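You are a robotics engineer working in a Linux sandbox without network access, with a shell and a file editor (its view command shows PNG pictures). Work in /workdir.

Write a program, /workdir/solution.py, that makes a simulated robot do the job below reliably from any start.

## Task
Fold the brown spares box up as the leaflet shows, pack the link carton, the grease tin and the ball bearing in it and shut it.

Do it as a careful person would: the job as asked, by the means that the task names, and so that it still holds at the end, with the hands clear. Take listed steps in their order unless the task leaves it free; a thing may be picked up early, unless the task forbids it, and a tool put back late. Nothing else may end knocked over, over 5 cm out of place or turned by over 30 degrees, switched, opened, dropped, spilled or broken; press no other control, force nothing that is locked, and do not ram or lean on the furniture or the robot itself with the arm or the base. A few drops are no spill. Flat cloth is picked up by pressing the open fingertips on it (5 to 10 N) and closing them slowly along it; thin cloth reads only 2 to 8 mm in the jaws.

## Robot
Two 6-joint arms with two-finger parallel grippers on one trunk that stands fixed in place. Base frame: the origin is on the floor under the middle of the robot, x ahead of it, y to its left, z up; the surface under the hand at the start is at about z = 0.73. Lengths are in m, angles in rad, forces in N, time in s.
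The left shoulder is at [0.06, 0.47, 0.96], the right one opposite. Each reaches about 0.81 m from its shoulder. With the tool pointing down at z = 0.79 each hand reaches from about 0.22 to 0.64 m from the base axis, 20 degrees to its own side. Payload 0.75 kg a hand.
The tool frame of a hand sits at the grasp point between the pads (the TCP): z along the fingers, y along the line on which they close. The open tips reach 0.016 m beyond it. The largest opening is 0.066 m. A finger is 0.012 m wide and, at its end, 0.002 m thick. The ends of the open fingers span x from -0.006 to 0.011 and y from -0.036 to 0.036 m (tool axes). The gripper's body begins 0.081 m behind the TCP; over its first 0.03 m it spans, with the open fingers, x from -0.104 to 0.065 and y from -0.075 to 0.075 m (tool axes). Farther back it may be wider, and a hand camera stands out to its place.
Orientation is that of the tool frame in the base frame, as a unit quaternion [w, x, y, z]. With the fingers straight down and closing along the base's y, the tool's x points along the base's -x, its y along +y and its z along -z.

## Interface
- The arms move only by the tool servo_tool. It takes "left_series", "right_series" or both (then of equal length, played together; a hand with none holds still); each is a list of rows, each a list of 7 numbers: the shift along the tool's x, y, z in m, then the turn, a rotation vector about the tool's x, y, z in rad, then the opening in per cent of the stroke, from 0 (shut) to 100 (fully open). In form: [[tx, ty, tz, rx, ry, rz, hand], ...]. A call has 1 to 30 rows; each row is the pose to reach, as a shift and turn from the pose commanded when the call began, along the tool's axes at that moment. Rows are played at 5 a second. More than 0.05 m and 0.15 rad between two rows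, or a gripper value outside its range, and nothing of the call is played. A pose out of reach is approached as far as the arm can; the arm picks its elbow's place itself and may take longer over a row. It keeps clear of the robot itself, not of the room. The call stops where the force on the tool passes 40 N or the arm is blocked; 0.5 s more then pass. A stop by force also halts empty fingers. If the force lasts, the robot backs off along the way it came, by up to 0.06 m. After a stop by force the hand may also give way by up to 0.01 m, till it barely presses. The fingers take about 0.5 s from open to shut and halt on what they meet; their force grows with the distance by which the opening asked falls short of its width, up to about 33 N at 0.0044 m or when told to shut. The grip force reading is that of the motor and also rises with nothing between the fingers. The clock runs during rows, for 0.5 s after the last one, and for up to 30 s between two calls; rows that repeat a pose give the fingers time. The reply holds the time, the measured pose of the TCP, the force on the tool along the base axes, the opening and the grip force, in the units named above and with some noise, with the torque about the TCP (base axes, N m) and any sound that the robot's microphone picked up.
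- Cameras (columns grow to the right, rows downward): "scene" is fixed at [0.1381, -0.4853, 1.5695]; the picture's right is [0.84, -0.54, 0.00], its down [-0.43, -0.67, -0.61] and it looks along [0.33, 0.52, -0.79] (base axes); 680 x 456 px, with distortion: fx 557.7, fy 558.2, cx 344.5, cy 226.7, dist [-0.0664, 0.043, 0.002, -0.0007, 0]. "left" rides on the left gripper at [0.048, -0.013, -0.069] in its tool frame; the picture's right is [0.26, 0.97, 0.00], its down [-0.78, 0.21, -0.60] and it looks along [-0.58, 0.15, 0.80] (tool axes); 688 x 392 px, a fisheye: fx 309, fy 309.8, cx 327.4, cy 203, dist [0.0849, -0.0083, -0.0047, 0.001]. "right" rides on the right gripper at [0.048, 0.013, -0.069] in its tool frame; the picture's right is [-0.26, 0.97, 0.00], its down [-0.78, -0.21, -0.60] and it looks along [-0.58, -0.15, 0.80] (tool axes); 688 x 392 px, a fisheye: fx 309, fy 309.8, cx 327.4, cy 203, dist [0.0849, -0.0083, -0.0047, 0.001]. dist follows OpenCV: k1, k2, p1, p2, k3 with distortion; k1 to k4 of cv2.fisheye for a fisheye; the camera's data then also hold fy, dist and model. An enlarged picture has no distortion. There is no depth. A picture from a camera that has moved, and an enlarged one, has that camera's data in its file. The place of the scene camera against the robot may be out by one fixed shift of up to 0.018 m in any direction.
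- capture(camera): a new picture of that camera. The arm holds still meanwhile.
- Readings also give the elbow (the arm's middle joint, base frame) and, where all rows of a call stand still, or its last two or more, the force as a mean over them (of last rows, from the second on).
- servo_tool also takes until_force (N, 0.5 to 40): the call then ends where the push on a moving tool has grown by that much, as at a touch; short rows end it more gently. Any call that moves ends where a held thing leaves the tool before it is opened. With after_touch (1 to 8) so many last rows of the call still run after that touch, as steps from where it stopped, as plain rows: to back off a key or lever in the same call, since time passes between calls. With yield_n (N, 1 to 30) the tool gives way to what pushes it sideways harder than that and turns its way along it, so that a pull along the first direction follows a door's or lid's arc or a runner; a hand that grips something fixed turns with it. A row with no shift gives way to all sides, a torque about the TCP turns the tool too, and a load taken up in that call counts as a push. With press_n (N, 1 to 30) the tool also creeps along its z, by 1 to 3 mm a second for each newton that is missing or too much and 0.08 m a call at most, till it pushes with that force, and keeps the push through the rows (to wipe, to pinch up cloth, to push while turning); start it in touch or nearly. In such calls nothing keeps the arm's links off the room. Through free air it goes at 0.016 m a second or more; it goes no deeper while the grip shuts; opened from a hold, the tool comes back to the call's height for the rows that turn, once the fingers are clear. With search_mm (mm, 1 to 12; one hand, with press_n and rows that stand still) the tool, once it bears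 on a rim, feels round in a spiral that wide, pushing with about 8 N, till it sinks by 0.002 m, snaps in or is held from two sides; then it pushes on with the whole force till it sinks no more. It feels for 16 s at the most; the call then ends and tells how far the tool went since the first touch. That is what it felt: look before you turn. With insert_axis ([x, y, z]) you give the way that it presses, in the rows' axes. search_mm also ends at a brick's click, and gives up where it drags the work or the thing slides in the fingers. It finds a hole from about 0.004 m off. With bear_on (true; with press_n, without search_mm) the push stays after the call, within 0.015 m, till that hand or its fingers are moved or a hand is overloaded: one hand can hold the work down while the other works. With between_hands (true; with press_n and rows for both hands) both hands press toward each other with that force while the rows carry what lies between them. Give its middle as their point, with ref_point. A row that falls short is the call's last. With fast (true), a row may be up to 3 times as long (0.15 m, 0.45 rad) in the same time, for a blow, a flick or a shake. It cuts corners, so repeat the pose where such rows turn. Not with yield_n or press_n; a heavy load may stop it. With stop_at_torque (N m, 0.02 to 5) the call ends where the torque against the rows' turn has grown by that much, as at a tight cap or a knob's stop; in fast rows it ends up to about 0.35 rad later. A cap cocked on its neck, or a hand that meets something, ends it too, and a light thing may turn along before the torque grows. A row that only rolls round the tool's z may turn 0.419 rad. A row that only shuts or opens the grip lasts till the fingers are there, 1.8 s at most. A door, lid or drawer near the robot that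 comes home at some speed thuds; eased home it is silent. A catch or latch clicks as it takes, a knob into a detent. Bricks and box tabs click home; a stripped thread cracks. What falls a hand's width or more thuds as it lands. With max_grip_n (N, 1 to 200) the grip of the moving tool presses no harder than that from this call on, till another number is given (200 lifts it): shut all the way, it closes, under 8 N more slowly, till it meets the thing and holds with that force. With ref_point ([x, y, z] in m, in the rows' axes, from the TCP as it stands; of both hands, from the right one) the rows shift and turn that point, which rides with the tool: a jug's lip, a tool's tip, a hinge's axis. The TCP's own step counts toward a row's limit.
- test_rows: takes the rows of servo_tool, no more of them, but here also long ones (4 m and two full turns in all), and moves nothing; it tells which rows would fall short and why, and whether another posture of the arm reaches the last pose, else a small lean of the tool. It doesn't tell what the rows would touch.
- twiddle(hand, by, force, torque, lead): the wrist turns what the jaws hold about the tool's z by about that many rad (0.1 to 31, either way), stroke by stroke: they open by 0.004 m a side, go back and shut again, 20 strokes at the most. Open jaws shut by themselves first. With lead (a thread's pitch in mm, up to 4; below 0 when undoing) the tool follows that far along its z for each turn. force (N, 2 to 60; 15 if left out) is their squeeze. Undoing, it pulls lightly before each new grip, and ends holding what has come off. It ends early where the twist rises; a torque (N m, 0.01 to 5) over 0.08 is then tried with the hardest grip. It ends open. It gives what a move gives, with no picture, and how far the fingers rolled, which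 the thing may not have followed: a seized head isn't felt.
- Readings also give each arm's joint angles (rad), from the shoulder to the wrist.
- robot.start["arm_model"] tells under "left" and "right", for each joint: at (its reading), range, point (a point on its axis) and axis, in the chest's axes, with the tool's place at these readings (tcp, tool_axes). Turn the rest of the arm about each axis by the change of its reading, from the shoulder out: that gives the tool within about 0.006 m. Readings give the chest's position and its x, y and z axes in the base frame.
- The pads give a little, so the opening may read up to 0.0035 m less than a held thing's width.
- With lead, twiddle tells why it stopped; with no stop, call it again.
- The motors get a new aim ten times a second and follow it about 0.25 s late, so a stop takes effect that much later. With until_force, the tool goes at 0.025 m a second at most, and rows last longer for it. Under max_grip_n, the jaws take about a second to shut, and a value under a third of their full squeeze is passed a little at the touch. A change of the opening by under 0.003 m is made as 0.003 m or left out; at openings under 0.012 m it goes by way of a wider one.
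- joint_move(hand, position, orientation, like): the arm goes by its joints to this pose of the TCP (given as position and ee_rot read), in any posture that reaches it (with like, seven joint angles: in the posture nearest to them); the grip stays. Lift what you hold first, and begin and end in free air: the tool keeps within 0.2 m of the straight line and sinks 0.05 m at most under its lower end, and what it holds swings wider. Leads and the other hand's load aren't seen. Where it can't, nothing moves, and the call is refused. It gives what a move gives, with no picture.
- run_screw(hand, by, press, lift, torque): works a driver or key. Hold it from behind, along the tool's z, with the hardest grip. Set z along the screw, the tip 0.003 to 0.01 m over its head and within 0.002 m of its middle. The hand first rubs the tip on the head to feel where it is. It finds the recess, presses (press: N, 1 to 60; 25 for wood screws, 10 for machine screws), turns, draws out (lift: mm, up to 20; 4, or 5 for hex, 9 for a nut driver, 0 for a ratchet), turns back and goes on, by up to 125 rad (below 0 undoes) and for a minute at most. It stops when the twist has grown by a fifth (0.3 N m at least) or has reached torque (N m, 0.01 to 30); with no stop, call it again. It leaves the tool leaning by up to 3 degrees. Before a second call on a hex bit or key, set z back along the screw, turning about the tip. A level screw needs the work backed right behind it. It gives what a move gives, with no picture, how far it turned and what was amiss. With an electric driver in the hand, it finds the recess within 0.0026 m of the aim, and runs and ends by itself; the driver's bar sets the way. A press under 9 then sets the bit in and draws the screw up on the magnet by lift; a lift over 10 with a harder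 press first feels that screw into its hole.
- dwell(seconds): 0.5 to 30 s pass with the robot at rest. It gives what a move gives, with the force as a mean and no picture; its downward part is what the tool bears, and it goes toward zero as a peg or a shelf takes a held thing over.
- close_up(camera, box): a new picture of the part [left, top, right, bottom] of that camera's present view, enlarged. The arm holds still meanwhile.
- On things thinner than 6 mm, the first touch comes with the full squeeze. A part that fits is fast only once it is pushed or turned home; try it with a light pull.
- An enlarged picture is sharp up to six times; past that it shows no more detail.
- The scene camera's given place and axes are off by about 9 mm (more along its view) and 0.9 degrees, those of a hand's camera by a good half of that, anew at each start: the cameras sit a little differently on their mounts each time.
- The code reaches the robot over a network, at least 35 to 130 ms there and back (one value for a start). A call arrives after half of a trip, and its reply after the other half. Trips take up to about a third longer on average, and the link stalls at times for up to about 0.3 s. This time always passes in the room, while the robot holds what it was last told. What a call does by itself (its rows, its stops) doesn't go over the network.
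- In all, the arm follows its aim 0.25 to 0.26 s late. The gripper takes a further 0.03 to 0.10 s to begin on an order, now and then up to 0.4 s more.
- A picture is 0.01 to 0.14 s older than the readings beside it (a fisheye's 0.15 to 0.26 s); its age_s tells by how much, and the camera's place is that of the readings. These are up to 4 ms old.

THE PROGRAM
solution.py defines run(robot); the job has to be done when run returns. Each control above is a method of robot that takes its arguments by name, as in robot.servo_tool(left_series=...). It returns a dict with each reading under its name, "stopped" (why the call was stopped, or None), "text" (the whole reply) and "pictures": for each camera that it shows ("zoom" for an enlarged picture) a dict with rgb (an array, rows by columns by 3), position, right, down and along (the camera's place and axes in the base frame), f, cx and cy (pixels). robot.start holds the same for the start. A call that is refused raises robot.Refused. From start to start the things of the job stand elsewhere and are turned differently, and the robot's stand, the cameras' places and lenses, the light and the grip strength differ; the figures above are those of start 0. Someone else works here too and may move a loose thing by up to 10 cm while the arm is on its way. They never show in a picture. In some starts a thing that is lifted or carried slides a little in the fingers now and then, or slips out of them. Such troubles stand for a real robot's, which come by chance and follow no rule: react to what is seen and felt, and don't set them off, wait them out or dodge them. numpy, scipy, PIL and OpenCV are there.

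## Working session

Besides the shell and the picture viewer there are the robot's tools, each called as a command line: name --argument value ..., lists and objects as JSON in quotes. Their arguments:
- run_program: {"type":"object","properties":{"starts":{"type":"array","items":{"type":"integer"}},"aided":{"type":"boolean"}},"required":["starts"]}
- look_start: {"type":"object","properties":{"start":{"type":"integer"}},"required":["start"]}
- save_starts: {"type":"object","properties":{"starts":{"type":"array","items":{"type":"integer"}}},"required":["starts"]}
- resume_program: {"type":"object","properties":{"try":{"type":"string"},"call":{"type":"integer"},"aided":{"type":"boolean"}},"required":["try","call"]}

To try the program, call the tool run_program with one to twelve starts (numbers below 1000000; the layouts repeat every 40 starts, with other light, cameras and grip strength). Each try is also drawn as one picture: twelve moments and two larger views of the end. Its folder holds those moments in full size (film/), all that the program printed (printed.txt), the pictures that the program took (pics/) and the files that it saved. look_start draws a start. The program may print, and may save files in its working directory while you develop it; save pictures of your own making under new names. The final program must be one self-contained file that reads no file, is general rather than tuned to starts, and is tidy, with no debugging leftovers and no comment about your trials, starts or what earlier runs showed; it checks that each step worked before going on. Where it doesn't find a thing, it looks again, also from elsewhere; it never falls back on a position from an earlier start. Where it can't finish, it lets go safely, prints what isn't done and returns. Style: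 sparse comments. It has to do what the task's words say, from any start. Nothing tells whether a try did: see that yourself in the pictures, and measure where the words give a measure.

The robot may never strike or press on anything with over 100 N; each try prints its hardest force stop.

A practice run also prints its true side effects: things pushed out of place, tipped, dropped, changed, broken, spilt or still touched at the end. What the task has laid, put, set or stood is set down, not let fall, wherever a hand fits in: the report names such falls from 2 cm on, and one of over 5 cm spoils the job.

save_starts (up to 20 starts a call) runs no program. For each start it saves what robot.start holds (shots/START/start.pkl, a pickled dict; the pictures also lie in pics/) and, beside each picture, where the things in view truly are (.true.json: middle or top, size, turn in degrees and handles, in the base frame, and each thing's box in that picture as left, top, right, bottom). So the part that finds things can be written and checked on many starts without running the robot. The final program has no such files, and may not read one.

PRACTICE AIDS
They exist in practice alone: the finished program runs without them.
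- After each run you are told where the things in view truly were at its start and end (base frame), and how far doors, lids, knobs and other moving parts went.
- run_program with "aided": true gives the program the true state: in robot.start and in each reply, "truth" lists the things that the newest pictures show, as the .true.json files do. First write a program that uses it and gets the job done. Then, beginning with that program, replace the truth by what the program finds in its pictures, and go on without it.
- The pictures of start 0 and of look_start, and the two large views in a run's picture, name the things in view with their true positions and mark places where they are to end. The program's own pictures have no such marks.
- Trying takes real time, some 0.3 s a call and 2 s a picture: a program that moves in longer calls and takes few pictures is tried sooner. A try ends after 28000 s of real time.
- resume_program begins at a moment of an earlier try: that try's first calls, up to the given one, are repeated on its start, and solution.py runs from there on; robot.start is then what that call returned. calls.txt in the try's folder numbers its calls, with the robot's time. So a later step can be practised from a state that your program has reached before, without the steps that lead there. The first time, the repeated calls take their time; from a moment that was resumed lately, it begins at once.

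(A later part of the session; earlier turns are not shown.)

```bash
cd /workdir; python3 -c "
import json,pickle,numpy as np
names=set()
for i in range(40):
    T={}
    for c in ['scene','left','right']:
        d=json.load(open(f'shots/{i}/pics/000_{c}.true.json'))
        for t in d['things']:
            T[t['name']]=t; names.add(t['name'])
    s=pickle.load(open(f'shots/{i}/start.pkl','rb'))
    b=T['brown spares box']
    def f(n):
        return (T[n]['centre'][:2],T[n]['yaw']) if n in T else None
    print(i,b['centre'],b['size'],b['yaw'],'C',f('link carton'),'T',f('grease tin'),'B',f('ball bearing'), s['chest position'], s['arm_model']['left']['point'][1])
print(names)
for i in range(40):
    s=pickle.load(open(f'shots/{i}/start.pkl','rb'))
    p=s['pictures']
    print(i,p['scene']['position'],p['scene']['f'],p['scene']['rgb'].shape,p['left']['f'],p['left']['rgb'].shape,p['left'].get('model'),s['left_position'],s['right_position'])
"
```

```text
0 [0.383, 0.051, 0.731] [0.163, 0.173, 0.003] 5.0 C ([0.605, -0.185], -106.0) T ([0.434, -0.265], 164.0) B ([0.607, -0.281], -152.0) [-0.0, 0.0001, 0.9601] [0.06, 0.47, 0.0]
1 [0.433, 0.145, 0.731] [0.163, 0.173, 0.003] -10.0 C ([0.551, -0.076], -150.0) T ([0.52, -0.209], -54.0) B ([0.391, -0.121], 62.0) [-0.0001, 0.0, 0.96] [0.06, 0.47, 0.0]
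2 [0.466, 0.181, 0.731] [0.163, 0.173, 0.003] 1.0 C ([0.613, -0.127], -173.0) T ([0.521, -0.08], -31.0) B ([0.438, -0.13], 100.0) [-0.0, -0.0001, 0.96] [0.06, 0.47, 0.0]
3 [0.411, 0.017, 0.731] [0.163, 0.173, 0.003] -3.0 C ([0.573, -0.264], 94.0) T ([0.489, -0.272], 1.0) B ([0.364, -0.347], 149.0) [0.0001, 0.0001, 0.9599] [0.06, 0.47, 0.0]
4 [0.435, 0.046, 0.731] [0.163, 0.173, 0.003] -6.0 C ([0.598, -0.28], 80.0) T ([0.602, -0.185], 29.0) B ([0.389, -0.259], -126.0) [0.0001, 0.0001, 0.96] [0.06, 0.47, 0.0]
5 [0.408, 0.124, 0.731] [0.163, 0.173, 0.003] -3.0 C ([0.623, -0.168], -129.0) T ([0.501, -0.172], -164.0) B ([0.402, -0.19], 101.0) [-0.0001, 0.0, 0.9599] [0.06, 0.47, 0.0]
6 [0.455, 0.147, 0.731] [0.163, 0.173, 0.003] 5.0 C ([0.488, -0.099], -115.0) T ([0.624, -0.149], -82.0) B ([0.458, -0.202], 24.0) [0.0002, 0.0001, 0.9599] [0.06, 0.47, 0.0]
7 [0.455, 0.155, 0.731] [0.163, 0.173, 0.003] 20.0 C ([0.491, -0.114], -174.0) T ([0.482, -0.203], 105.0) B ([0.363, -0.122], 3.0) [-0.0, 0.0001, 0.9601] [0.06, 0.47, 0.0]
8 [0.375, 0.121, 0.731] [0.163, 0.173, 0.003] 3.0 C ([0.313, -0.225], 92.0) T ([0.401, -0.143], 34.0) B ([0.538, -0.123], 91.0) [-0.0002, -0.0002, 0.96] [0.06, 0.47, 0.0]
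9 [0.401, 0.205, 0.731] [0.163, 0.173, 0.003] 9.0 C ([0.564, -0.157], 20.0) T ([0.37, -0.092], -45.0) B ([0.343, -0.234], -154.0) [0.0, -0.0001, 0.9599] [0.06, 0.47, 0.0]
10 [0.413, 0.122, 0.731] [0.163, 0.173, 0.003] 6.0 C ([0.643, -0.236], 29.0) T ([0.572, -0.147], 73.0) B ([0.418, -0.261], -119.0) [0.0, 0.0002, 0.9598] [0.06, 0.47, 0.0]
11 [0.38, 0.131, 0.731] [0.163, 0.173, 0.003] -12.0 C ([0.628, -0.182], 108.0) T ([0.325, -0.216], 2.0) B ([0.304, -0.124], -5.0) [-0.0001, 0.0001, 0.96] [0.06, 0.47, 0.0]
12 [0.421, 0.032, 0.731] [0.163, 0.173, 0.003] -1.0 C ([0.562, -0.223], -148.0) T ([0.316, -0.218], 109.0) B ([0.461, -0.201], -28.0) [-0.0002, 0.0, 0.96] [0.06, 0.47, 0.0]
13 [0.457, 0.18, 0.731] [0.163, 0.173, 0.003] 6.0 C ([0.621, -0.174], 59.0) T ([0.496, -0.088], 47.0) B ([0.36, -0.125], 38.0) [-0.0001, 0.0, 0.9598] [0.06, 0.47, 0.0]
14 [0.444, 0.09, 0.731] [0.163, 0.173, 0.003] 4.0 C ([0.346, -0.167], 87.0) T ([0.537, -0.216], 163.0) B ([0.434, -0.198], -68.0) [0.0001, 0.0002, 0.96] [0.06, 0.47, 0.0]
15 [0.462, 0.041, 0.731] [0.163, 0.173, 0.003] 5.0 C ([0.39, -0.193], -11.0) T ([0.653, -0.146], 95.0) B ([0.564, -0.171], -18.0) [-0.0001, 0.0, 0.9599] [0.06, 0.47, 0.0]
16 [0.376, 0.067, 0.731] [0.163, 0.173, 0.003] 18.0 C ([0.596, -0.121], -14.0) T ([0.319, -0.192], 149.0) B ([0.546, -0.204], -64.0) [-0.0, -0.0, 0.96] [0.06, 0.47, 0.0]
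17 [0.445, 0.188, 0.732] [0.163, 0.173, 0.003] 2.0 C ([0.303, -0.053], 79.0) T ([0.349, -0.168], -124.0) B ([0.469, -0.109], 172.0) [0.0001, -0.0001, 0.96] [0.06, 0.47, 0.0]
18 [0.366, 0.147, 0.731] [0.163, 0.173, 0.003] -10.0 C ([0.454, -0.145], 63.0) T ([0.568, -0.135], -21.0) B ([0.345, -0.091], -4.0) [-0.0, 0.0, 0.96] [0.06, 0.47, 0.0]
19 [0.44, 0.049, 0.731] [0.163, 0.173, 0.003] 1.0 C ([0.622, -0.242], -66.0) T ([0.35, -0.236], 11.0) B ([0.291, -0.151], -122.0) [0.0, 0.0001, 0.9599] [0.06, 0.47, 0.0]
20 [0.39, 0.158, 0.731] [0.163, 0.173, 0.003] -10.0 C ([0.448, -0.13], -144.0) T ([0.343, -0.183], -11.0) B ([0.312, -0.093], 134.0) [0.0, 0.0, 0.96] [0.06, 0.47, 0.0]
21 [0.38, 0.119, 0.731] [0.163, 0.173, 0.003] 9.0 C ([0.505, -0.207], -66.0) T ([0.3, -0.25], -96.0) B ([0.381, -0.172], -30.0) [-0.0, 0.0, 0.9599] [0.06, 0.47, 0.0]
22 [0.408, 0.07, 0.731] [0.163, 0.173, 0.003] 16.0 C ([0.49, -0.236], -163.0) T ([0.46, -0.315], 168.0) B ([0.315, -0.229], 155.0) [-0.0, -0.0, 0.9601] [0.06, 0.47, 0.0]
23 [0.44, 0.118, 0.731] [0.163, 0.173, 0.003] 8.0 C ([0.614, -0.179], 136.0) T ([0.524, -0.159], -86.0) B ([0.369, -0.098], -124.0) [-0.0001, -0.0001, 0.9598] [0.06, 0.47, 0.0]
24 [0.399, 0.113, 0.731] [0.163, 0.173, 0.003] 14.0 C ([0.565, -0.161], 70.0) T ([0.322, -0.18], 165.0) B ([0.41, -0.167], -9.0) [0.0001, 0.0002, 0.9599] [0.06, 0.47, 0.0]
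25 [0.387, 0.058, 0.731] [0.163, 0.173, 0.003] 17.0 C ([0.507, -0.158], 128.0) T ([0.309, -0.201], -51.0) B ([0.648, -0.13], -22.0) [0.0, 0.0, 0.96] [0.06, 0.47, 0.0]
26 [0.444, 0.188, 0.731] [0.163, 0.173, 0.003] -12.0 C ([0.492, -0.183], -25.0) T ([0.522, -0.087], 14.0) B ([0.402, -0.118], 75.0) [-0.0, -0.0001, 0.9598] [0.06, 0.47, 0.0]
27 [0.401, 0.061, 0.731] [0.163, 0.173, 0.003] 14.0 C ([0.583, -0.216], -4.0) T ([0.476, -0.18], -23.0) B ([0.645, -0.117], -130.0) [-0.0001, -0.0002, 0.9601] [0.06, 0.47, 0.0]
28 [0.411, 0.033, 0.731] [0.163, 0.173, 0.003] 19.0 C ([0.639, -0.161], 28.0) T ([0.436, -0.229], 17.0) B ([0.335, -0.236], 155.0) [-0.0001, -0.0, 0.9598] [0.06, 0.47, 0.0]
29 [0.369, 0.122, 0.731] [0.163, 0.173, 0.003] -13.0 C ([0.433, -0.162], 0.0) T ([0.458, -0.252], -142.0) B ([0.336, -0.221], -155.0) [0.0001, -0.0, 0.9598] [0.06, 0.47, 0.0]
30 [0.388, 0.107, 0.731] [0.163, 0.173, 0.003] 22.0 C ([0.451, -0.15], -54.0) T ([0.303, -0.194], 112.0) B ([0.331, -0.11], -83.0) [0.0, 0.0, 0.96] [0.06, 0.47, 0.0]
31 [0.384, 0.169, 0.731] [0.163, 0.173, 0.003] 15.0 C ([0.632, -0.092], 115.0) T ([0.436, -0.091], -91.0) B ([0.358, -0.099], 10.0) [0.0, -0.0, 0.96] [0.06, 0.47, 0.0]
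32 [0.401, 0.13, 0.731] [0.163, 0.173, 0.003] 22.0 C ([0.475, -0.205], -157.0) T ([0.375, -0.208], 90.0) B ([0.287, -0.174], 177.0) [-0.0002, -0.0001, 0.9599] [0.06, 0.47, 0.0]
33 [0.409, 0.002, 0.731] [0.163, 0.173, 0.003] 20.0 C ([0.621, -0.299], -25.0) T ([0.455, -0.3], 28.0) B ([0.293, -0.247], -70.0) [0.0002, -0.0001, 0.9601] [0.06, 0.47, 0.0]
34 [0.432, 0.127, 0.731] [0.163, 0.173, 0.003] -3.0 C ([0.646, -0.193], -109.0) T ([0.319, -0.114], -166.0) B ([0.438, -0.226], -153.0) [-0.0, -0.0, 0.9598] [0.06, 0.47, 0.0]
35 [0.445, 0.13, 0.731] [0.163, 0.173, 0.003] -7.0 C ([0.563, -0.191], 7.0) T ([0.458, -0.257], 93.0) B ([0.367, -0.244], 58.0) [0.0002, 0.0, 0.9599] [0.06, 0.47, 0.0]
36 [0.42, 0.016, 0.731] [0.163, 0.173, 0.003] 22.0 C ([0.519, -0.215], -89.0) T ([0.533, -0.309], -151.0) B ([0.417, -0.232], -21.0) [0.0, -0.0, 0.9598] [0.06, 0.47, 0.0]
37 [0.378, 0.018, 0.731] [0.163, 0.173, 0.003] 10.0 C ([0.574, -0.203], -37.0) T ([0.332, -0.239], -26.0) B ([0.419, -0.204], 175.0) [0.0001, -0.0001, 0.9601] [0.06, 0.47, 0.0]
38 [0.39, 0.077, 0.731] [0.163, 0.173, 0.003] -17.0 C ([0.622, -0.21], 101.0) T ([0.537, -0.167], 36.0) B ([0.392, -0.169], -128.0) [0.0002, -0.0, 0.9601] [0.06, 0.47, 0.0]
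39 [0.47, 0.18, 0.731] [0.163, 0.173, 0.003] 11.0 C ([0.479, -0.105], -33.0) T ([0.433, -0.204], -64.0) B ([0.343, -0.102], 161.0) [-0.0001, -0.0001, 0.96] [0.06, 0.47, 0.0]
{'wheel fork', 'brown spares box lid', 'brown spares box right front ear', 'brown spares box right back ear', 'brown spares box right side', 'brown spares box front wall', 'brown spares box left back ear', 'brown spares box left side', 'link carton', 'ball bearing', 'brown spares box right lid wing', 'brown spares box', 'brown spares box left lid wing', 'brown spares box left front ear', 'brown spares box wall top', 'grease tin', 'box leaflet', 'brown spares box back wall', 'brown spares box inner wall', 'brown spares box inside'}
0 [ 0.1381 -0.4853  1.5695] 557.7 (456, 680, 3) 309.0 (392, 688, 3) fisheye [0.2861, 0.0391, 1.0475] [0.3803, -0.2909, 0.9934]
1 [-0.2534 -0.6444  2.1627] 567.0 (456, 680, 3) 309.0 (392, 688, 3) fisheye [0.3951, 0.1319, 0.9687] [0.3341, -0.1124, 1.0165]
2 [0.0268 0.8058 1.3141] 567.0 (456, 680, 3) 309.0 (392, 688, 3) fisheye [0.4449, 0.2384, 0.954] [0.3228, -0.1424, 1.0116]
3 [-0.365   0.777   2.0955] 567.0 (456, 680, 3) 309.0 (392, 688, 3) fisheye [0.4109, 0.0675, 0.9529] [0.3568, -0.3026, 0.9634]
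4 [0.034  0.7059 1.3474] 541.3 (456, 680, 3) 309.0 (392, 688, 3) fisheye [0.3475, 0.0635, 1.0211] [0.3934, -0.2523, 0.989]
5 [0.0804 0.7831 1.3715] 455.4 (456, 680, 3) 309.0 (392, 688, 3) fisheye [0.3263, 0.1361, 1.0015] [0.3219, -0.145, 1.0377]
6 [ 0.0463 -0.5577  1.7926] 567.0 (456, 680, 3) 309.0 (392, 688, 3) fisheye [0.3205, 0.1496, 1.0354] [0.3179, -0.155, 1.0481]
7 [-0.1106 -0.3579  1.3929] 567.0 (456, 680, 3) 309.0 (392, 688, 3) fisheye [0.3405, 0.0924, 0.9976] [0.4039, -0.2399, 1.0319]
8 [-1.5000e-03 -3.7150e-01  1.5281e+00] 454.0 (456, 680, 3) 309.0 (392, 688, 3) fisheye [0.3342, 0.114, 0.9757] [0.3682, -0.2554, 1.0643]
9 [-0.1206 -0.4153  1.3829] 561.9 (456, 680, 3) 309.0 (392, 688, 3) fisheye [0.3163, 0.1584, 1.0241] [0.3888, -0.1487, 0.9653]
10 [ 0.0553 -0.3577  1.5835] 481.3 (456, 680, 3) 309.0 (392, 688, 3) fisheye [0.3438, 0.0771, 0.9729] [0.4032, -0.3027, 1.0302]
11 [0.1381 0.8504 1.3879] 467.3 (456, 680, 3) 309.0 (392, 688, 3) fisheye [0.332, 0.1226, 1.0525] [0.355, -0.2196, 1.0037]
12 [-0.0834 -0.3907  1.4225] 567.0 (456, 680, 3) 309.0 (392, 688, 3) fisheye [0.3416, 0.0909, 0.9926] [0.4377, -0.3098, 0.994]
13 [0.1546 0.9063 1.3615] 459.0 (456, 680, 3) 309.0 (392, 688, 3) fisheye [0.3842, 0.1618, 0.9818] [0.3364, -0.1049, 0.9872]
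14 [ 0.0591 -0.3913  1.5353] 512.4 (456, 680, 3) 309.0 (392, 688, 3) fisheye [0.3353, 0.1125, 1.0358] [0.3662, -0.1999, 0.9604]
15 [0.0266 0.6901 1.3143] 489.9 (456, 680, 3) 309.0 (392, 688, 3) fisheye [0.3411, 0.0915, 1.0426] [0.3577, -0.2154, 1.059]
16 [-0.0108 -0.4089  1.4845] 567.0 (456, 680, 3) 309.0 (392, 688, 3) fisheye [0.4022, 0.1076, 0.9524] [0.3462, -0.2333, 1.0425]
17 [0.161  0.7622 1.4649] 506.9 (456, 680, 3) 309.0 (392, 688, 3) fisheye [0.3653, 0.2023, 1.0005] [0.3295, -0.1263, 1.011]
18 [0.1635 0.7524 1.4938] 501.5 (456, 680, 3) 309.0 (392, 688, 3) fisheye [0.3775, 0.1784, 0.9968] [0.3709, -0.1897, 0.9618]
19 [-0.1769 -0.4888  1.399 ] 567.0 (456, 680, 3) 309.0 (392, 688, 3) fisheye [0.3471, 0.0645, 1.0367] [0.4096, -0.3018, 1.0626]
20 [0.1434 0.8218 1.3407] 495.5 (456, 680, 3) 309.0 (392, 688, 3) fisheye [0.4205, 0.2467, 0.9721] [0.3296, -0.1248, 0.9915]
21 [-0.2496  0.6544  1.7681] 567.0 (456, 680, 3) 309.0 (392, 688, 3) fisheye [0.3262, 0.1356, 0.9874] [0.311, -0.1682, 1.0613]
22 [0.1878 0.7869 1.3161] 432.1 (456, 680, 3) 309.0 (392, 688, 3) fisheye [0.3441, 0.0772, 0.9661] [0.3641, -0.2928, 0.9823]
23 [0.2132 0.7468 1.506 ] 420.8 (456, 680, 3) 309.0 (392, 688, 3) fisheye [0.3354, 0.1114, 0.9749] [0.3159, -0.1585, 1.0482]
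24 [0.2139 0.7409 1.4651] 402.0 (456, 680, 3) 309.0 (392, 688, 3) fisheye [0.3293, 0.1284, 1.0453] [0.3286, -0.129, 1.0171]
25 [0.0293 0.7301 1.3422] 441.0 (456, 680, 3) 309.0 (392, 688, 3) fisheye [0.3425, 0.0885, 1.0206] [0.3584, -0.215, 1.0316]
26 [0.0843 0.899  1.8016] 567.0 (456, 680, 3) 309.0 (392, 688, 3) fisheye [0.2753, 0.0903, 1.0569] [0.3794, -0.1727, 0.9951]
27 [0.181 0.702 1.401] 397.1 (456, 680, 3) 309.0 (392, 688, 3) fisheye [0.3878, 0.1523, 0.956] [0.3834, -0.2555, 0.9837]
28 [0.2235 0.6962 1.4311] 430.2 (456, 680, 3) 309.0 (392, 688, 3) fisheye [0.3367, 0.1048, 0.9998] [0.3854, -0.2487, 0.9723]
29 [-0.1502 -0.4296  1.3927] 567.0 (456, 680, 3) 309.0 (392, 688, 3) fisheye [0.3449, 0.0747, 1.0006] [0.3601, -0.2113, 0.9742]
30 [0.2266 0.7354 1.4363] 396.0 (456, 680, 3) 309.0 (392, 688, 3) fisheye [0.3392, 0.0974, 0.9844] [0.3193, -0.152, 1.0408]
31 [-0.0431 -0.5265  1.7988] 567.0 (456, 680, 3) 309.0 (392, 688, 3) fisheye [0.3848, 0.1616, 0.956] [0.3753, -0.1816, 0.9741]
32 [-0.1014 -0.4853  1.3907] 567.0 (456, 680, 3) 309.0 (392, 688, 3) fisheye [0.2856, 0.0454, 1.059] [0.4466, -0.2982, 1.0071]
33 [-0.0261 -0.4519  1.5808] 567.0 (456, 680, 3) 309.0 (392, 688, 3) fisheye [0.3477, 0.0626, 1.0313] [0.4338, -0.4036, 1.0214]
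34 [0.0771 0.761  1.3579] 446.7 (456, 680, 3) 309.0 (392, 688, 3) fisheye [0.3236, 0.142, 1.0441] [0.367, -0.1991, 1.038]
35 [0.0059 0.6795 1.4248] 486.6 (456, 680, 3) 309.0 (392, 688, 3) fisheye [0.2723, 0.0979, 1.058] [0.3148, -0.1621, 1.0601]
36 [ 0.1658 -0.4367  1.6015] 540.2 (456, 680, 3) 309.0 (392, 688, 3) fisheye [0.347, 0.0634, 0.9615] [0.4296, -0.2759, 0.9629]
37 [ 0.0666 -0.3947  1.5465] 567.0 (456, 680, 3) 309.0 (392, 688, 3) fisheye [0.3475, 0.0653, 1.0282] [0.4884, -0.3188, 0.9531]
38 [-0.0505 -0.6947  1.6631] 567.0 (456, 680, 3) 309.0 (392, 688, 3) fisheye [0.3356, 0.1118, 1.015] [0.2957, -0.7444, 1.0058]
39 [-0.0831 -0.2732  1.4939] 554.1 (456, 680, 3) 309.0 (392, 688, 3) fisheye [0.3587, 0.2145, 1.0225] [0.3804, -0.1688, 0.9888]
```

```bash
cd /workdir; cat > solution.py <<'EOF'
import numpy as np, cv2, pickle
def run(robot):
    print(robot.start.keys())
    for t in robot.start.get('truth', []): print(t)
    r = robot.servo_tool(left_series=[[0.04,0.04,-0.03,0,0,0,100],[0.07,0.08,-0.05,0,0,0,100],[0.09,0.12,-0.05,0,0,0,100],[0.09,0.16,-0.05,0,0,0,100]])
    print(r['text']); print(r.keys(), r['pictures'].keys())
    for box in ([290,0,510,147],[290,100,510,247],[300,0,400,90],[370,20,470,110],[420,40,510,140],[290,90,390,190],[370,110,480,220],[130,160,460,330]):
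        r = robot.close_up(camera='scene', box=box)
        print(r['text'])
        print({k:(v.shape if k=='rgb' else v) for k,v in r['pictures']['zoom'].items()})
    r = robot.capture(camera='left')
    print(r['text'])
    for t in r.get('truth', []): print(t)
EOF
```

```text
(no output)
```

run_program --starts '[7]' --aided true

```text
start 7: the program crashed; ended at 0 s after 1 calls; force stops 0; side effects: none; picture: runs/003_start7/film.png
truly, at the start (base frame, m): brown spares box middle [0.455, 0.155, 0.731], turned 20.0 degrees; link carton middle [0.491, -0.114, 0.739], turned -174.0 degrees; brown spares box inside top [0.454, 0.156, 0.733], turned 20.0 degrees; grease tin middle [0.482, -0.203, 0.739], turned 105.0 degrees; ball bearing middle [0.363, -0.122, 0.739], turned 3.0 degrees; brown spares box left side middle [0.355, 0.118, 0.731], turned to 0.0 degrees (shut 90.0, open 0.0); brown spares box left front ear middle [0.394, 0.013, 0.731], turned to -0.0 degrees (shut 90.0, open 0.0); brown spares box left back ear middle [0.316, 0.222, 0.731], turned to 0.0 degrees (shut 90.0, open 0.0); brown spares box front wall middle [0.493, 0.05, 0.731], turned to -0.0 degrees (shut 90.0, open 0.0); brown spares box wall top middle [0.503, 0.023, 0.731], turned to -0.0 degrees (shut 90.0, open 0.0); brown spares box back wall middle [0.416, 0.26, 0.731], turned to -0.0 degrees (shut 90.0, open 0.0); wheel fork middle [0.454, -0.389, 0.751], turned -88.0 degrees; wheel fork middle [0.324, -0.387, 0.751], turned -92.0 degrees; brown spares box inner wall middle [0.513, -0.003, 0.731], turned to -0.0 degrees (shut 90.0, open 0.0); brown spares box right side middle [0.555, 0.192, 0.731], turned to -0.0 degrees (shut 90.0, open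 0.0); brown spares box left lid wing middle [0.288, 0.329, 0.731], turned to 0.0 degrees (shut 90.0, open 0.0)
truly, at the end (base frame, m): brown spares box middle [0.455, 0.155, 0.731], turned 20.0 degrees; link carton middle [0.491, -0.114, 0.739], turned -174.0 degrees; brown spares box inside top [0.454, 0.156, 0.733], turned 20.0 degrees; grease tin middle [0.482, -0.203, 0.739], turned 105.0 degrees; ball bearing middle [0.363, -0.122, 0.739], turned 3.0 degrees; brown spares box left side middle [0.355, 0.118, 0.731], turned to 0.0 degrees (shut 90.0, open 0.0); brown spares box left front ear middle [0.394, 0.013, 0.731], turned to -0.0 degrees (shut 90.0, open 0.0); brown spares box left back ear middle [0.316, 0.222, 0.731], turned to 0.0 degrees (shut 90.0, open 0.0); brown spares box front wall middle [0.493, 0.05, 0.731], turned to -0.0 degrees (shut 90.0, open 0.0); brown spares box wall top middle [0.503, 0.023, 0.731], turned to -0.0 degrees (shut 90.0, open 0.0); brown spares box back wall middle [0.416, 0.26, 0.731], turned to -0.0 degrees (shut 90.0, open 0.0); wheel fork middle [0.454, -0.389, 0.751], turned -88.0 degrees; wheel fork middle [0.324, -0.387, 0.751], turned -92.0 degrees; brown spares box inner wall middle [0.513, -0.003, 0.731], turned to -0.0 degrees (shut 90.0, open 0.0); brown spares box right side middle [0.555, 0.192, 0.731], turned to -0.0 degrees (shut 90.0, open 0.0); brown spares box left lid wing middle [0.288, 0.329, 0.731], turned to 0.0 degrees (shut 90.0, open 0.0)
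truly, parts that move: brown spares box left side turns from 90 (shut) to 0 (open) degrees: 0 at the start, 0 to 0 on the way, 0 at the end; brown spares box left front ear turns from 90 (shut) to 0 (open) degrees: -0 at the start, -0 to -0 on the way, -0 at the end; brown spares box left back ear turns from 90 (shut) to 0 (open) degrees: 0 at the start, 0 to 0 on the way, 0 at the end; brown spares box front wall turns from 90 (shut) to 0 (open) degrees: -0 at the start, -0 to -0 on the way, -0 at the end; brown spares box wall top turns from 90 (shut) to 0 (open) degrees: -0 at the start, -0 to -0 on the way, -0 at the end; brown spares box back wall turns from 90 (shut) to 0 (open) degrees: -0 at the start, -0 to -0 on the way, -0 at the end; brown spares box inner wall turns from 90 (shut) to 0 (open) degrees: -0 at the start, -0 to -0 on the way, -0 at the end; brown spares box right side turns from 90 (shut) to 0 (open) degrees: -0 at the start, -0 to -0 on the way, -0 at the end
, -0.35, 0.0], 'pivot': [0.383, 0.04, 0.731], 'now': -0.0, 'shut_open': [90.0, 0.0]}
{'name': 'brown spares box left back ear', 'centre': [0.316, 0.222, 0.731], 'handles': [[0.318, 0.246, 0.731]], 'moves': 'turns', 'axis': [0.94, 0.35, 0.0], 'pivot': [0.325, 0.196, 0.731], 'now': 0.0, 'shut_open': [90.0, 0.0]}
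{'name': 'brown spares box front wall', 'centre': [0.493, 0.05, 0.731], 'moves': 'turns', 'axis': [-0.94, -0.35, 0.0], 'pivot': [0.485, 0.074, 0.731], 'now': -0.0, 'shut_open': [90.0, 0.0]}
{'name': 'brown spares box wall top', 'centre': [0.503, 0.023, 0.731], 'moves': 'turns', 'axis': [-0.94, -0.35, 0.0], 'pivot': [0.502, 0.027, 0.731], 'now': -0.0, 'shut_open': [90.0, 0.0]}
{'name': 'brown spares box back wall', 'centre': [0.416, 0.26, 0.731], 'moves': 'turns', 'axis': [0.94, 0.35, 0.0], 'pivot': [0.425, 0.236, 0.731], 'now': -0.0, 'shut_open': [90.0, 0.0]}
{'name': 'wheel fork', 'centre': [0.454, -0.389, 0.751], 'size': [0.036, 0.092, 0.043], 'yaw': -88.0, 'tilt': 0, 'foot_top_z': [0.73, 0.773]}
{'name': 'wheel fork', 'centre': [0.324, -0.387, 0.751], 'size': [0.036, 0.092, 0.043], 'yaw': -92.0, 'tilt': 0, 'foot_top_z': [0.73, 0.773]}
{'name': 'brown spares box inner wall', 'centre': [0.513, -0.003, 0.731], 'handles': [[0.518, -0.018, 0.731]], 'moves': 'turns', 'axis': [-0.94, -0.35, 0.0], 'pivot': [0.504, 0.02, 0.731], 'now': -0.0, 'shut_open': [90.0, 0.0]}
{'name': 'brown spares box right side', 'centre': [0.555, 0.192, 0.731], 'moves': 'turns', 'axis': [0.35, -0.94, 0.0], 'pivot': [0.531, 0.183, 0.731], 'now': -0.0, 'shut_open': [90.0, 0.0]}
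{'name': 'brown spares box left lid wing', 'centre': [0.288, 0.329, 0.731], 'handles': [[0.27, 0.335, 0.731]], 'moves': 'turns', 'axis': [-0.35, 0.94, 0.0], 'pivot': [0.307, 0.333, 0.731], 'now': 0.0, 'shut_open': [90.0, 0.0]}
Traceback (most recent call last):
  File "solution.py", line 5, in run
    r = robot.servo_tool(left_series=[[0.04,0.04,-0.03,0,0,0,100],[0.07,0.08,-0.05,0,0,0,100],[0.09,0.12,-0.05,0,0,0,100],[0.09,0.16,-0.05,0,0,0,100]])
Refused: row 1 steps farther than a row can; nothing moved
```

```bash
cd /workdir; cat > solution.py <<'EOF'
import numpy as np, cv2, pickle
def run(robot):
    r = robot.servo_tool(left_series=[[0.012*k,0.03*k,-0.008*k,0,0,0,100] for k in range(1,8)])
    print(r['text']); print(r.keys(), r['pictures'].keys())
    for box in ([290,0,510,147],[290,100,510,247],[300,10,400,90],[360,30,460,110],[410,50,510,140],[280,90,390,190],[370,110,480,220],[130,160,460,330]):
        r = robot.close_up(camera='scene', box=box)
        print({k:(v.shape if k=='rgb' else v) for k,v in r['pictures']['zoom'].items()})
    print(r['text'])
    r = robot.capture(camera='left')
    print(r['text'])
    print('.\n'*200)
EOF
```

```text
(no output)
```

run_program --starts '[7]'

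```text
start 7: the program ran to its end; ended at 3 s after 10 calls; force stops 0; side effects: none; picture: runs/004_start7/film.png
truly, at the start (base frame, m): brown spares box middle [0.455, 0.155, 0.731], turned 20.0 degrees; link carton middle [0.491, -0.114, 0.739], turned -174.0 degrees; brown spares box inside top [0.454, 0.156, 0.733], turned 20.0 degrees; grease tin middle [0.482, -0.203, 0.739], turned 105.0 degrees; ball bearing middle [0.363, -0.122, 0.739], turned 3.0 degrees; brown spares box left side middle [0.355, 0.118, 0.731], turned to 0.0 degrees (shut 90.0, open 0.0); brown spares box left front ear middle [0.394, 0.013, 0.731], turned to -0.0 degrees (shut 90.0, open 0.0); brown spares box left back ear middle [0.316, 0.222, 0.731], turned to 0.0 degrees (shut 90.0, open 0.0); brown spares box front wall middle [0.493, 0.05, 0.731], turned to -0.0 degrees (shut 90.0, open 0.0); brown spares box wall top middle [0.503, 0.023, 0.731], turned to -0.0 degrees (shut 90.0, open 0.0); brown spares box back wall middle [0.416, 0.26, 0.731], turned to -0.0 degrees (shut 90.0, open 0.0); wheel fork middle [0.454, -0.389, 0.751], turned -88.0 degrees; wheel fork middle [0.324, -0.387, 0.751], turned -92.0 degrees; brown spares box inner wall middle [0.513, -0.003, 0.731], turned to -0.0 degrees (shut 90.0, open 0.0); brown spares box right side middle [0.555, 0.192, 0.731], turned to -0.0 degrees (shut 90.0, open 0.0); brown spares box left lid wing middle [0.288, 0.329, 0.731], turned to 0.0 degrees (shut 90.0, open 0.0)
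truly, at the end (base frame, m): brown spares box middle [0.455, 0.155, 0.731], turned 20.0 degrees; link carton middle [0.491, -0.114, 0.739], turned -174.0 degrees; brown spares box inside top [0.454, 0.156, 0.733], turned 20.0 degrees; grease tin middle [0.482, -0.203, 0.739], turned 105.0 degrees; ball bearing middle [0.363, -0.122, 0.739], turned 3.0 degrees; wheel fork middle [0.454, -0.389, 0.751], turned -88.0 degrees; brown spares box left lid wing middle [0.288, 0.329, 0.731], turned to 0.0 degrees (shut 90.0, open 0.0); wheel fork middle [0.324, -0.387, 0.751], turned -92.0 degrees; brown spares box left back ear middle [0.316, 0.222, 0.731], turned to 0.0 degrees (shut 90.0, open 0.0); brown spares box lid middle [0.379, 0.36, 0.731], turned to -0.0 degrees (shut 90.0, open 0.0); wheel fork middle [0.454, -0.459, 0.751], turned -93.0 degrees; brown spares box back wall middle [0.416, 0.26, 0.731], turned to -0.0 degrees (shut 90.0, open 0.0); wheel fork middle [0.324, -0.461, 0.751], turned -87.0 degrees; brown spares box lid flap middle [0.344, 0.455, 0.731], turned to 0.0 degrees (shut 90.0, open 0.0); brown spares box left side middle [0.355, 0.118, 0.731], turned to 0.0 degrees (shut 90.0, open 0.0); brown spares box left front ear middle [0.394, 0.013, 0.731], turned to -0.0 degrees (shut 90.0, open 0.0)
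truly, parts that move: brown spares box left side turns from 90 (shut) to 0 (open) degrees: 0 at the start, 0 to 0 on the way, 0 at the end; brown spares box left front ear turns from 90 (shut) to 0 (open) degrees: -0 at the start, -0 to -0 on the way, -0 at the end; brown spares box left back ear turns from 90 (shut) to 0 (open) degrees: 0 at the start, 0 to 0 on the way, 0 at the end; brown spares box front wall turns from 90 (shut) to 0 (open) degrees: -0 at the start, -0 to -0 on the way, -0 at the end; brown spares box wall top turns from 90 (shut) to 0 (open) degrees: -0 at the start, -0 to -0 on the way, -0 at the end; brown spares box back wall turns from 90 (shut) to 0 (open) degrees: -0 at the start, -0 to -0 on the way, -0 at the end; brown spares box inner wall turns from 90 (shut) to 0 (open) degrees: -0 at the start, -0 to -0 on the way, -0 at the end; brown spares box right side turns from 90 (shut) to 0 (open) degrees: -0 at the start, -0 to -0 on the way, -0 at the end
.3579,  1.3929]), 'right': array([ 0.6365, -0.7713,  0.    ]), 'down': array([-0.4928, -0.4067, -0.7693]), 'along': array([ 0.5933,  0.4896, -0.6389]), 'f': 1715.0, 'cx': 168.6, 'cy': 697.0, 'age_s': 0.085, 'rgb': (455, 680, 3)}
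{'position': array([-0.1106, -0.3579,  1.3929]), 'right': array([ 0.6365, -0.7713,  0.    ]), 'down': array([-0.4928, -0.4067, -0.7693]), 'along': array([ 0.5933,  0.4896, -0.6389]), 'f': 1737.8, 'cx': 167.7, 'cy': 392.6, 'age_s': 0.102, 'rgb': (455, 680, 3)}
{'position': array([-0.1106, -0.3579,  1.3929]), 'right': array([ 0.6365, -0.7713,  0.    ]), 'down': array([-0.4928, -0.4067, -0.7693]), 'along': array([ 0.5933,  0.4896, -0.6389]), 'f': 3156.7, 'cx': 308.7, 'cy': 1219.7, 'age_s': 0.109, 'rgb': (455, 680, 3)}
{'position': array([-0.1106, -0.3579,  1.3929]), 'right': array([ 0.6365, -0.7713,  0.    ]), 'down': array([-0.4928, -0.4067, -0.7693]), 'along': array([ 0.5933,  0.4896, -0.6389]), 'f': 3153.5, 'cx': -28.4, 'cy': 1106.5, 'age_s': 0.116, 'rgb': (455, 680, 3)}
{'position': array([-0.1106, -0.3579,  1.3929]), 'right': array([ 0.6365, -0.7713,  0.    ]), 'down': array([-0.4928, -0.4067, -0.7693]), 'along': array([ 0.5933,  0.4896, -0.6389]), 'f': 2804.4, 'cx': -237.3, 'cy': 885.2, 'age_s': 0.11, 'rgb': (455, 680, 3)}
{'position': array([-0.1106, -0.3579,  1.3929]), 'right': array([ 0.6365, -0.7713,  0.    ]), 'down': array([-0.4928, -0.4067, -0.7693]), 'along': array([ 0.5933,  0.4896, -0.6389]), 'f': 2564.7, 'cx': 383.0, 'cy': 621.3, 'age_s': 0.083, 'rgb': (455, 680, 3)}
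{'position': array([-0.1106, -0.3579,  1.3929]), 'right': array([ 0.6365, -0.7713,  0.    ]), 'down': array([-0.4928, -0.4067, -0.7693]), 'along': array([ 0.5933,  0.4896, -0.6389]), 'f': 2328.8, 'cx': 7.1, 'cy': 482.8, 'age_s': 0.1, 'rgb': (455, 680, 3)}
{'position': array([-0.1106, -0.3579,  1.3929]), 'right': array([ 0.6365, -0.7713,  0.    ]), 'down': array([-0.4928, -0.4067, -0.7693]), 'along': array([ 0.5933,  0.4896, -0.6389]), 'f': 1159.5, 'cx': 442.7, 'cy': 190.3, 'age_s': 0.107, 'rgb': (455, 680, 3)}
2.04 times; it has an f, cx and cy of its own
taken
.
.
.
.
.
.
.
.
.
.
.
.
.
.
.
.
.
.
.
.
.
.
.
.
.
.
.
.
.
.
.
.
.
.
.
.
.
.
.
.
.
.
.
.
.
.
.
.
.
.
.
.
.
.
.
.
.
.
.
.
.
.
.
.
.
.
.
.
.
.
.
.
.
.
.
.
.
.
.
.
.
.
.
.
.
.
.
.
.
.
.
.
.
.
.
.
.
.
.
.
.
.
.
.
.
.
.
.
.
.
.
.
.
.
.
.
.
.
.
.
.
.
.
.
.
.
.
.
.
.
.
.
.
.
.
.
.
.
.
.
.
.
.
.
.
.
.
.
.
.
.
.
.
.
.
.
.
.
.
.
.
.
.
.
.
.
.
.
.
.
.
.
.
.
.
.
.
.
.
.
.
.
.
.
.
.
.
.
.
.
.
.
.
.
.
.
.
.
.
.
```

```bash
cd /workdir; ls runs/004_start7 runs/004_start7/pics; head -30 runs/004_start7/printed.txt | cut -c1-400; cat runs/004_start7/calls.txt | cut -c1-200
```

```text
runs/004_start7:
calls.txt
film
film.png
pics
printed.txt
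solution.py

runs/004_start7/pics:
000_left.json
000_left.png
000_right.json
000_right.png
000_scene.json
000_scene.png
002_zoom.json
002_zoom.png
003_zoom.json
003_zoom.png
004_zoom.json
004_zoom.png
005_zoom.json
005_zoom.png
006_zoom.json
006_zoom.png
007_zoom.json
007_zoom.png
008_zoom.json
008_zoom.png
009_zoom.json
009_zoom.png
010_left.json
010_left.png
time: 2.0
left_position: [0.2586, 0.2996, 1.0586]
left_ee_rot: [-0.003, 0.002, 1.0, 0.005]
left_force: [1.6, -1.9, 2.0]
left_ft_torque: [-0.02, -0.04, 0.05]
left_finger_gap: 0.066
left_grip_force: 0.0
left_joint angles: [0.712, -0.314, 0.0, 1.904, -0.003, 1.562, 0.707]
left_elbow: [0.033, 0.4939, 1.2639]
right_position: [0.4045, -0.2391, 1.0319]
right_ee_rot: [-0.007, -0.003, 1.0, -0.004]
right_force: [0.5, 0.9, 0.0]
right_ft_torque: [-0.03, -0.01, -0.03]
right_finger_gap: 0.066
right_grip_force: 0.0
right_joint angles: [0.59, 0.201, 0.0, 1.407, 0.002, 1.552, 0.585]
right_elbow: [0.1581, -0.4039, 1.242]
left joints allow a turn about the tool's z of: [3.665, -2.269]
chest position: [-0.0, 0.0001, 0.9601]
chest axes: [[1.0, 0.0, 0.0], [0.0, 1.0, 0.0], [0.0, 0.0, 1.0]]
dict_keys(['stopped', 'text', 'time', 'left_position', 'left_ee_rot', 'left_force', 'left_ft_torque', 'left_finger_gap', 'left_grip_force', 'left_joint angles', 'left_elbow', 'right_position', 'right_ee_rot', 'right_force', 'right_ft_torque', 'right_finger_gap', 'right_grip_force', 'right_joint angles', 'right_elbow', "left joints allow a turn about the tool's z of", 'chest position', 'chest axes'
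{'position': array([-0.1106, -0.3579,  1.3929]), 'right': array([ 0.6365, -0.7713,  0.    ]), 'down': array([-0.4928, -0.4067, -0.7693]), 'along': array([ 0.5933,  0.4896, -0.6389]), 'f': 1715.0, 'cx': 168.6, 'cy': 697.0, 'age_s': 0.085, 'rgb': (455, 680, 3)}
{'position': array([-0.1106, -0.3579,  1.3929]), 'right': array([ 0.6365, -0.7713,  0.    ]), 'down': array([-0.4928, -0.4067, -0.7693]), 'along': array([ 0.5933,  0.4896, -0.6389]), 'f': 1737.8, 'cx': 167.7, 'cy': 392.6, 'age_s': 0.102, 'rgb': (455, 680, 3)}
{'position': array([-0.1106, -0.3579,  1.3929]), 'right': array([ 0.6365, -0.7713,  0.    ]), 'down': array([-0.4928, -0.4067, -0.7693]), 'along': array([ 0.5933,  0.4896, -0.6389]), 'f': 3156.7, 'cx': 308.7, 'cy': 1219.7, 'age_s': 0.109, 'rgb': (455, 680, 3)}
{'position': array([-0.1106, -0.3579,  1.3929]), 'right': array([ 0.6365, -0.7713,  0.    ]), 'down': array([-0.4928, -0.4067, -0.7693]), 'along': array([ 0.5933,  0.4896, -0.6389]), 'f': 3153.5, 'cx': -28.4, 'cy': 1106.5, 'age_s': 0.116, 'rgb': (455, 680, 3)}
{'position': array([-0.1106, -0.3579,  1.3929]), 'right': array([ 0.6365, -0.7713,  0.    ]), 'down': array([-0.4928, -0.4067, -0.7693]), 'along': array([ 0.5933,  0.4896, -0.6389]), 'f': 2804.4, 'cx': -237.3, 'cy': 885.2, 'age_s': 0.11, 'rgb': (455, 680, 3)}
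{'position': array([-0.1106, -0.3579,  1.3929]), 'right': array([ 0.6365, -0.7713,  0.    ]), 'down': array([-0.4928, -0.4067, -0.7693]), 'along': array([ 0.5933,  0.4896, -0.6389]), 'f': 2564.7, 'cx': 383.0, 'cy': 621.3, 'age_s': 0.083, 'rgb': (455, 680, 3)}
{'position': array([-0.1106, -0.3579,  1.3929]), 'right': array([ 0.6365, -0.7713,  0.    ]), 'down': array([-0.4928, -0.4067, -0.7693]), 'along': array([ 0.5933,  0.4896, -0.6389]), 'f': 2328.8, 'cx': 7.1, 'cy': 482.8, 'age_s': 0.1, 'rgb': (455, 680, 3)}
{'position': array([-0.1106, -0.3579,  1.3929]), 'right': array([ 0.6365, -0.7713,  0.    ]), 'down': array([-0.4928, -0.4067, -0.7693]), 'along': array([ 0.5933,  0.4896, -0.6389]), 'f': 1159.5, 'cx': 442.7, 'cy': 190.3, 'age_s': 0.107, 'rgb': (455, 680, 3)}
2.04 times; it has an f, cx and cy of its own
1 2.0 s servo_tool
2 2.2 s close_up
3 2.3 s close_up
4 2.5 s close_up
5 2.6 s close_up
6 2.8 s close_up
7 2.9 s close_up
8 3.0 s close_up
9 3.2 s close_up
10 3.3 s capture
```

```bash
cd /workdir; python3 -c "
import cv2,numpy as np
ims=[cv2.imread(f'runs/004_start7/pics/00{i}_zoom.png') for i in range(4,10)]
m=np.vstack([np.hstack(ims[r*3:r*3+3]) for r in range(2)])
cv2.imwrite('pics/m1.png',m)
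"
```

```text
(no output)
```

View /workdir/pics/m1.png

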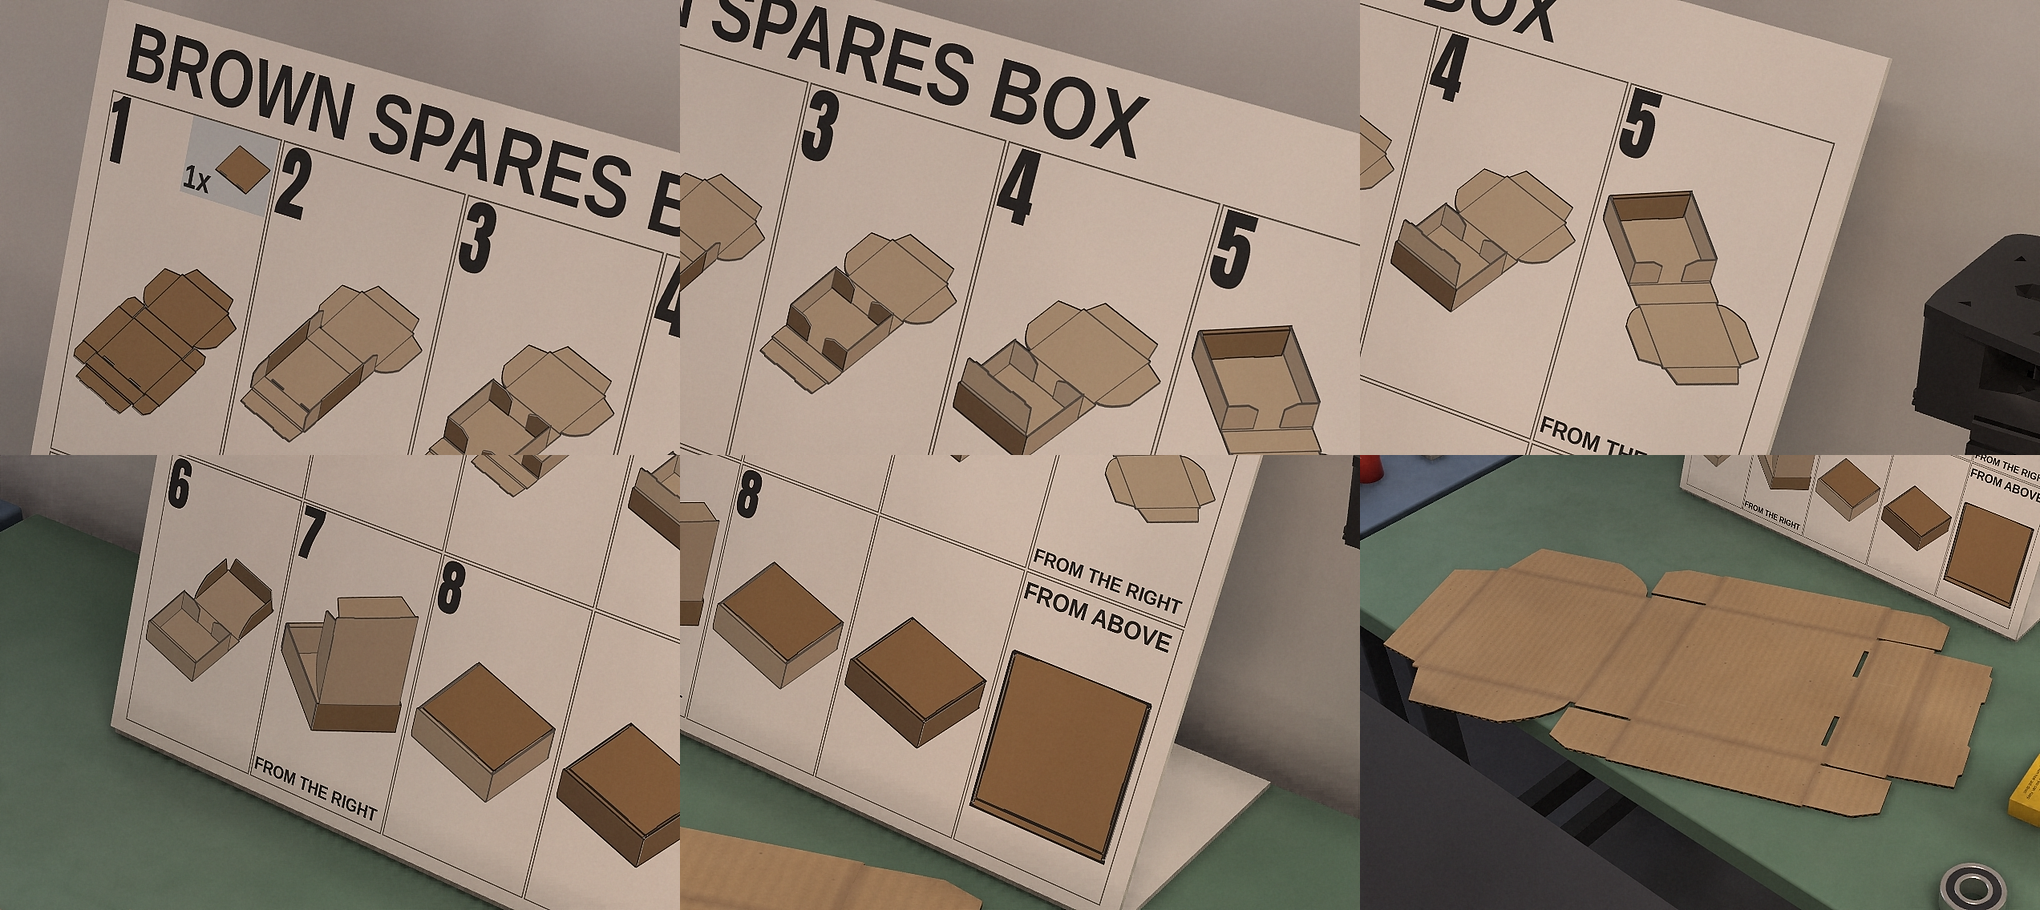

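```bash
cd /workdir; python3 -c "import mujoco" ; python3 -c "import numba"; which gcc g++ cc; python3 --version; python3 -c "
import json,pickle,numpy as np,collections
D=collections.defaultdict(lambda: collections.defaultdict(list))
L=[]
for i in range(40):
    T={}
    for c in ['scene','left','right']:
        d=json.load(open(f'shots/{i}/pics/000_{c}.true.json'))
        for t in d['things']:
            T[t['name']]=t
    b=T['brown spares box']
    a=np.array(T['brown spares box back wall']['centre'])-np.array(T['brown spares box inner wall']['centre']) if 'brown spares box inner wall' in T and 'brown spares box back wall' in T else None
    yaw=np.arctan2(-a[0],a[1]) if a is not None else np.radians(b['yaw'])
    R=np.array([[np.cos(yaw),np.sin(yaw),0],[-np.sin(yaw),np.cos(yaw),0],[0,0,1]])
    c=np.array(b['centre'])
    for n,t in T.items():
        if 'pivot' in t:
            D[n]['c'].append(R@(np.array(t['centre'])-c)); D[n]['p'].append(R@(np.array(t['pivot'])-c)); D[n]['a'].append(R@np.array(t['axis'])); D[n]['so'].append(t['shut_open'])
            if 'handles' in t: D[n]['h'].append(R@(np.array(t['handles'][0])-c))
    w=[t for t in json.load(open(f'shots/{i}/pics/000_right.true.json'))['things'] if t['name']=='wheel fork']
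    if 'box leaflet' in T: print(i,T['box leaflet']['centre'],T['box leaflet']['size'],T['box leaflet']['yaw'],b['centre'])
np.set_printoptions(precision=1,suppress=True)
for n in sorted(D):
    print(n[17:].ljust(16),len(D[n]['c']),' '.join(k+str(np.mean(v,0)*(1000 if k in 'cph' else 1)) for k,v in D[n].items()))
"
```

```text
Python 3.13.15
3 [0.656, 0.04, 0.873] [0.42, 0.145, 0.287] -89.0 [0.411, 0.017, 0.731]
4 [0.657, 0.095, 0.873] [0.42, 0.145, 0.287] -90.0 [0.435, 0.046, 0.731]
9 [0.649, 0.143, 0.873] [0.42, 0.145, 0.287] -93.0 [0.401, 0.205, 0.731]
16 [0.659, 0.18, 0.873] [0.42, 0.145, 0.287] -90.0 [0.376, 0.067, 0.731]
17 [0.649, 0.153, 0.873] [0.42, 0.145, 0.287] -89.0 [0.445, 0.188, 0.732]
19 [0.651, 0.069, 0.873] [0.42, 0.145, 0.287] -91.0 [0.44, 0.049, 0.731]
20 [0.659, 0.18, 0.873] [0.42, 0.145, 0.287] -90.0 [0.39, 0.158, 0.731]
27 [0.648, 0.16, 0.873] [0.42, 0.145, 0.287] -88.0 [0.401, 0.061, 0.731]
31 [0.658, 0.182, 0.873] [0.42, 0.145, 0.287] -91.0 [0.384, 0.169, 0.731]
34 [0.648, 0.157, 0.873] [0.42, 0.145, 0.287] -87.0 [0.432, 0.127, 0.731]
back wall        39 c[  0.1 111.9   0. ] p[ 0.  86.6  0. ] a[ 1. -0.  0.] so[90.  0.]
front wall       38 c[   0.  -111.7   -0. ] p[  0.2 -86.6  -0. ] a[-1. -0.  0.] so[90.  0.]
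inner wall       37 c[   0.1 -168.1   -0. ] p[   0.1 -143.3   -0. ] a[-1. -0.  0.] so[90.  0.] h[  -0.  -184.6   -0. ]
left back ear    40 c[-106.5  111.2    0. ] p[-107.2   83.2    0. ] a[1. 0. 0.] so[90.  0.] h[-96.5 132.7   0. ]
left front ear   34 c[-106.4 -112.5   -0. ] p[-107.1  -83.2   -0. ] a[-1. -0.  0.] so[90.  0.] h[ -96.4 -135.2   -0. ]
left lid wing    22 c[-96.3 221.5  -0. ] p[-77.  218.3  -0. ] a[0. 1. 0.] so[90.  0.] h[-111.   233.1   -0. ]
left side        40 c[-106.6   -0.1    0. ] p[-81.4   0.    0. ] a[-0.  1.  0.] so[90.  0.]
lid              20 c[  0.  218.3   0. ] p[  0.  136.7   0. ] a[ 1. -0.  0.] so[90.  0.]
right back ear   25 c[106.5 111.3   0. ] p[107.3  83.3   0. ] a[1. 0. 0.] so[90.  0.] h[102.4 132.7   0. ]
right front ear  19 c[ 106.5 -112.5    0. ] p[107.4 -83.1   0. ] a[-1. -0.  0.] so[90.  0.] h[ 102.3 -135.2    0. ]
right lid wing   4 c[ 96.7 221.6   0. ] p[ 77.  218.3   0. ] a[-0. -1.  0.] so[90.  0.] h[111.  233.2   0. ]
right side       34 c[106.7  -0.    0. ] p[81.6  0.1  0. ] a[ 0. -1.  0.] so[90.  0.]
wall top         37 c[   0.  -140.2   -0. ] p[   0.1 -136.6   -0. ] a[-1.  0.  0.] so[90.  0.]Traceback (most recent call last):
  File "<string>", line 1, in <module>
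    import numba
ModuleNotFoundError: No module named 'numba'
which: no gcc in (/usr/local/sbin:/usr/local/bin:/usr/sbin:/usr/bin:/sbin:/bin)
which: no g++ in (/usr/local/sbin:/usr/local/bin:/usr/sbin:/usr/bin:/sbin:/bin)
which: no cc in (/usr/local/sbin:/usr/local/bin:/usr/sbin:/usr/bin:/sbin:/bin)
```

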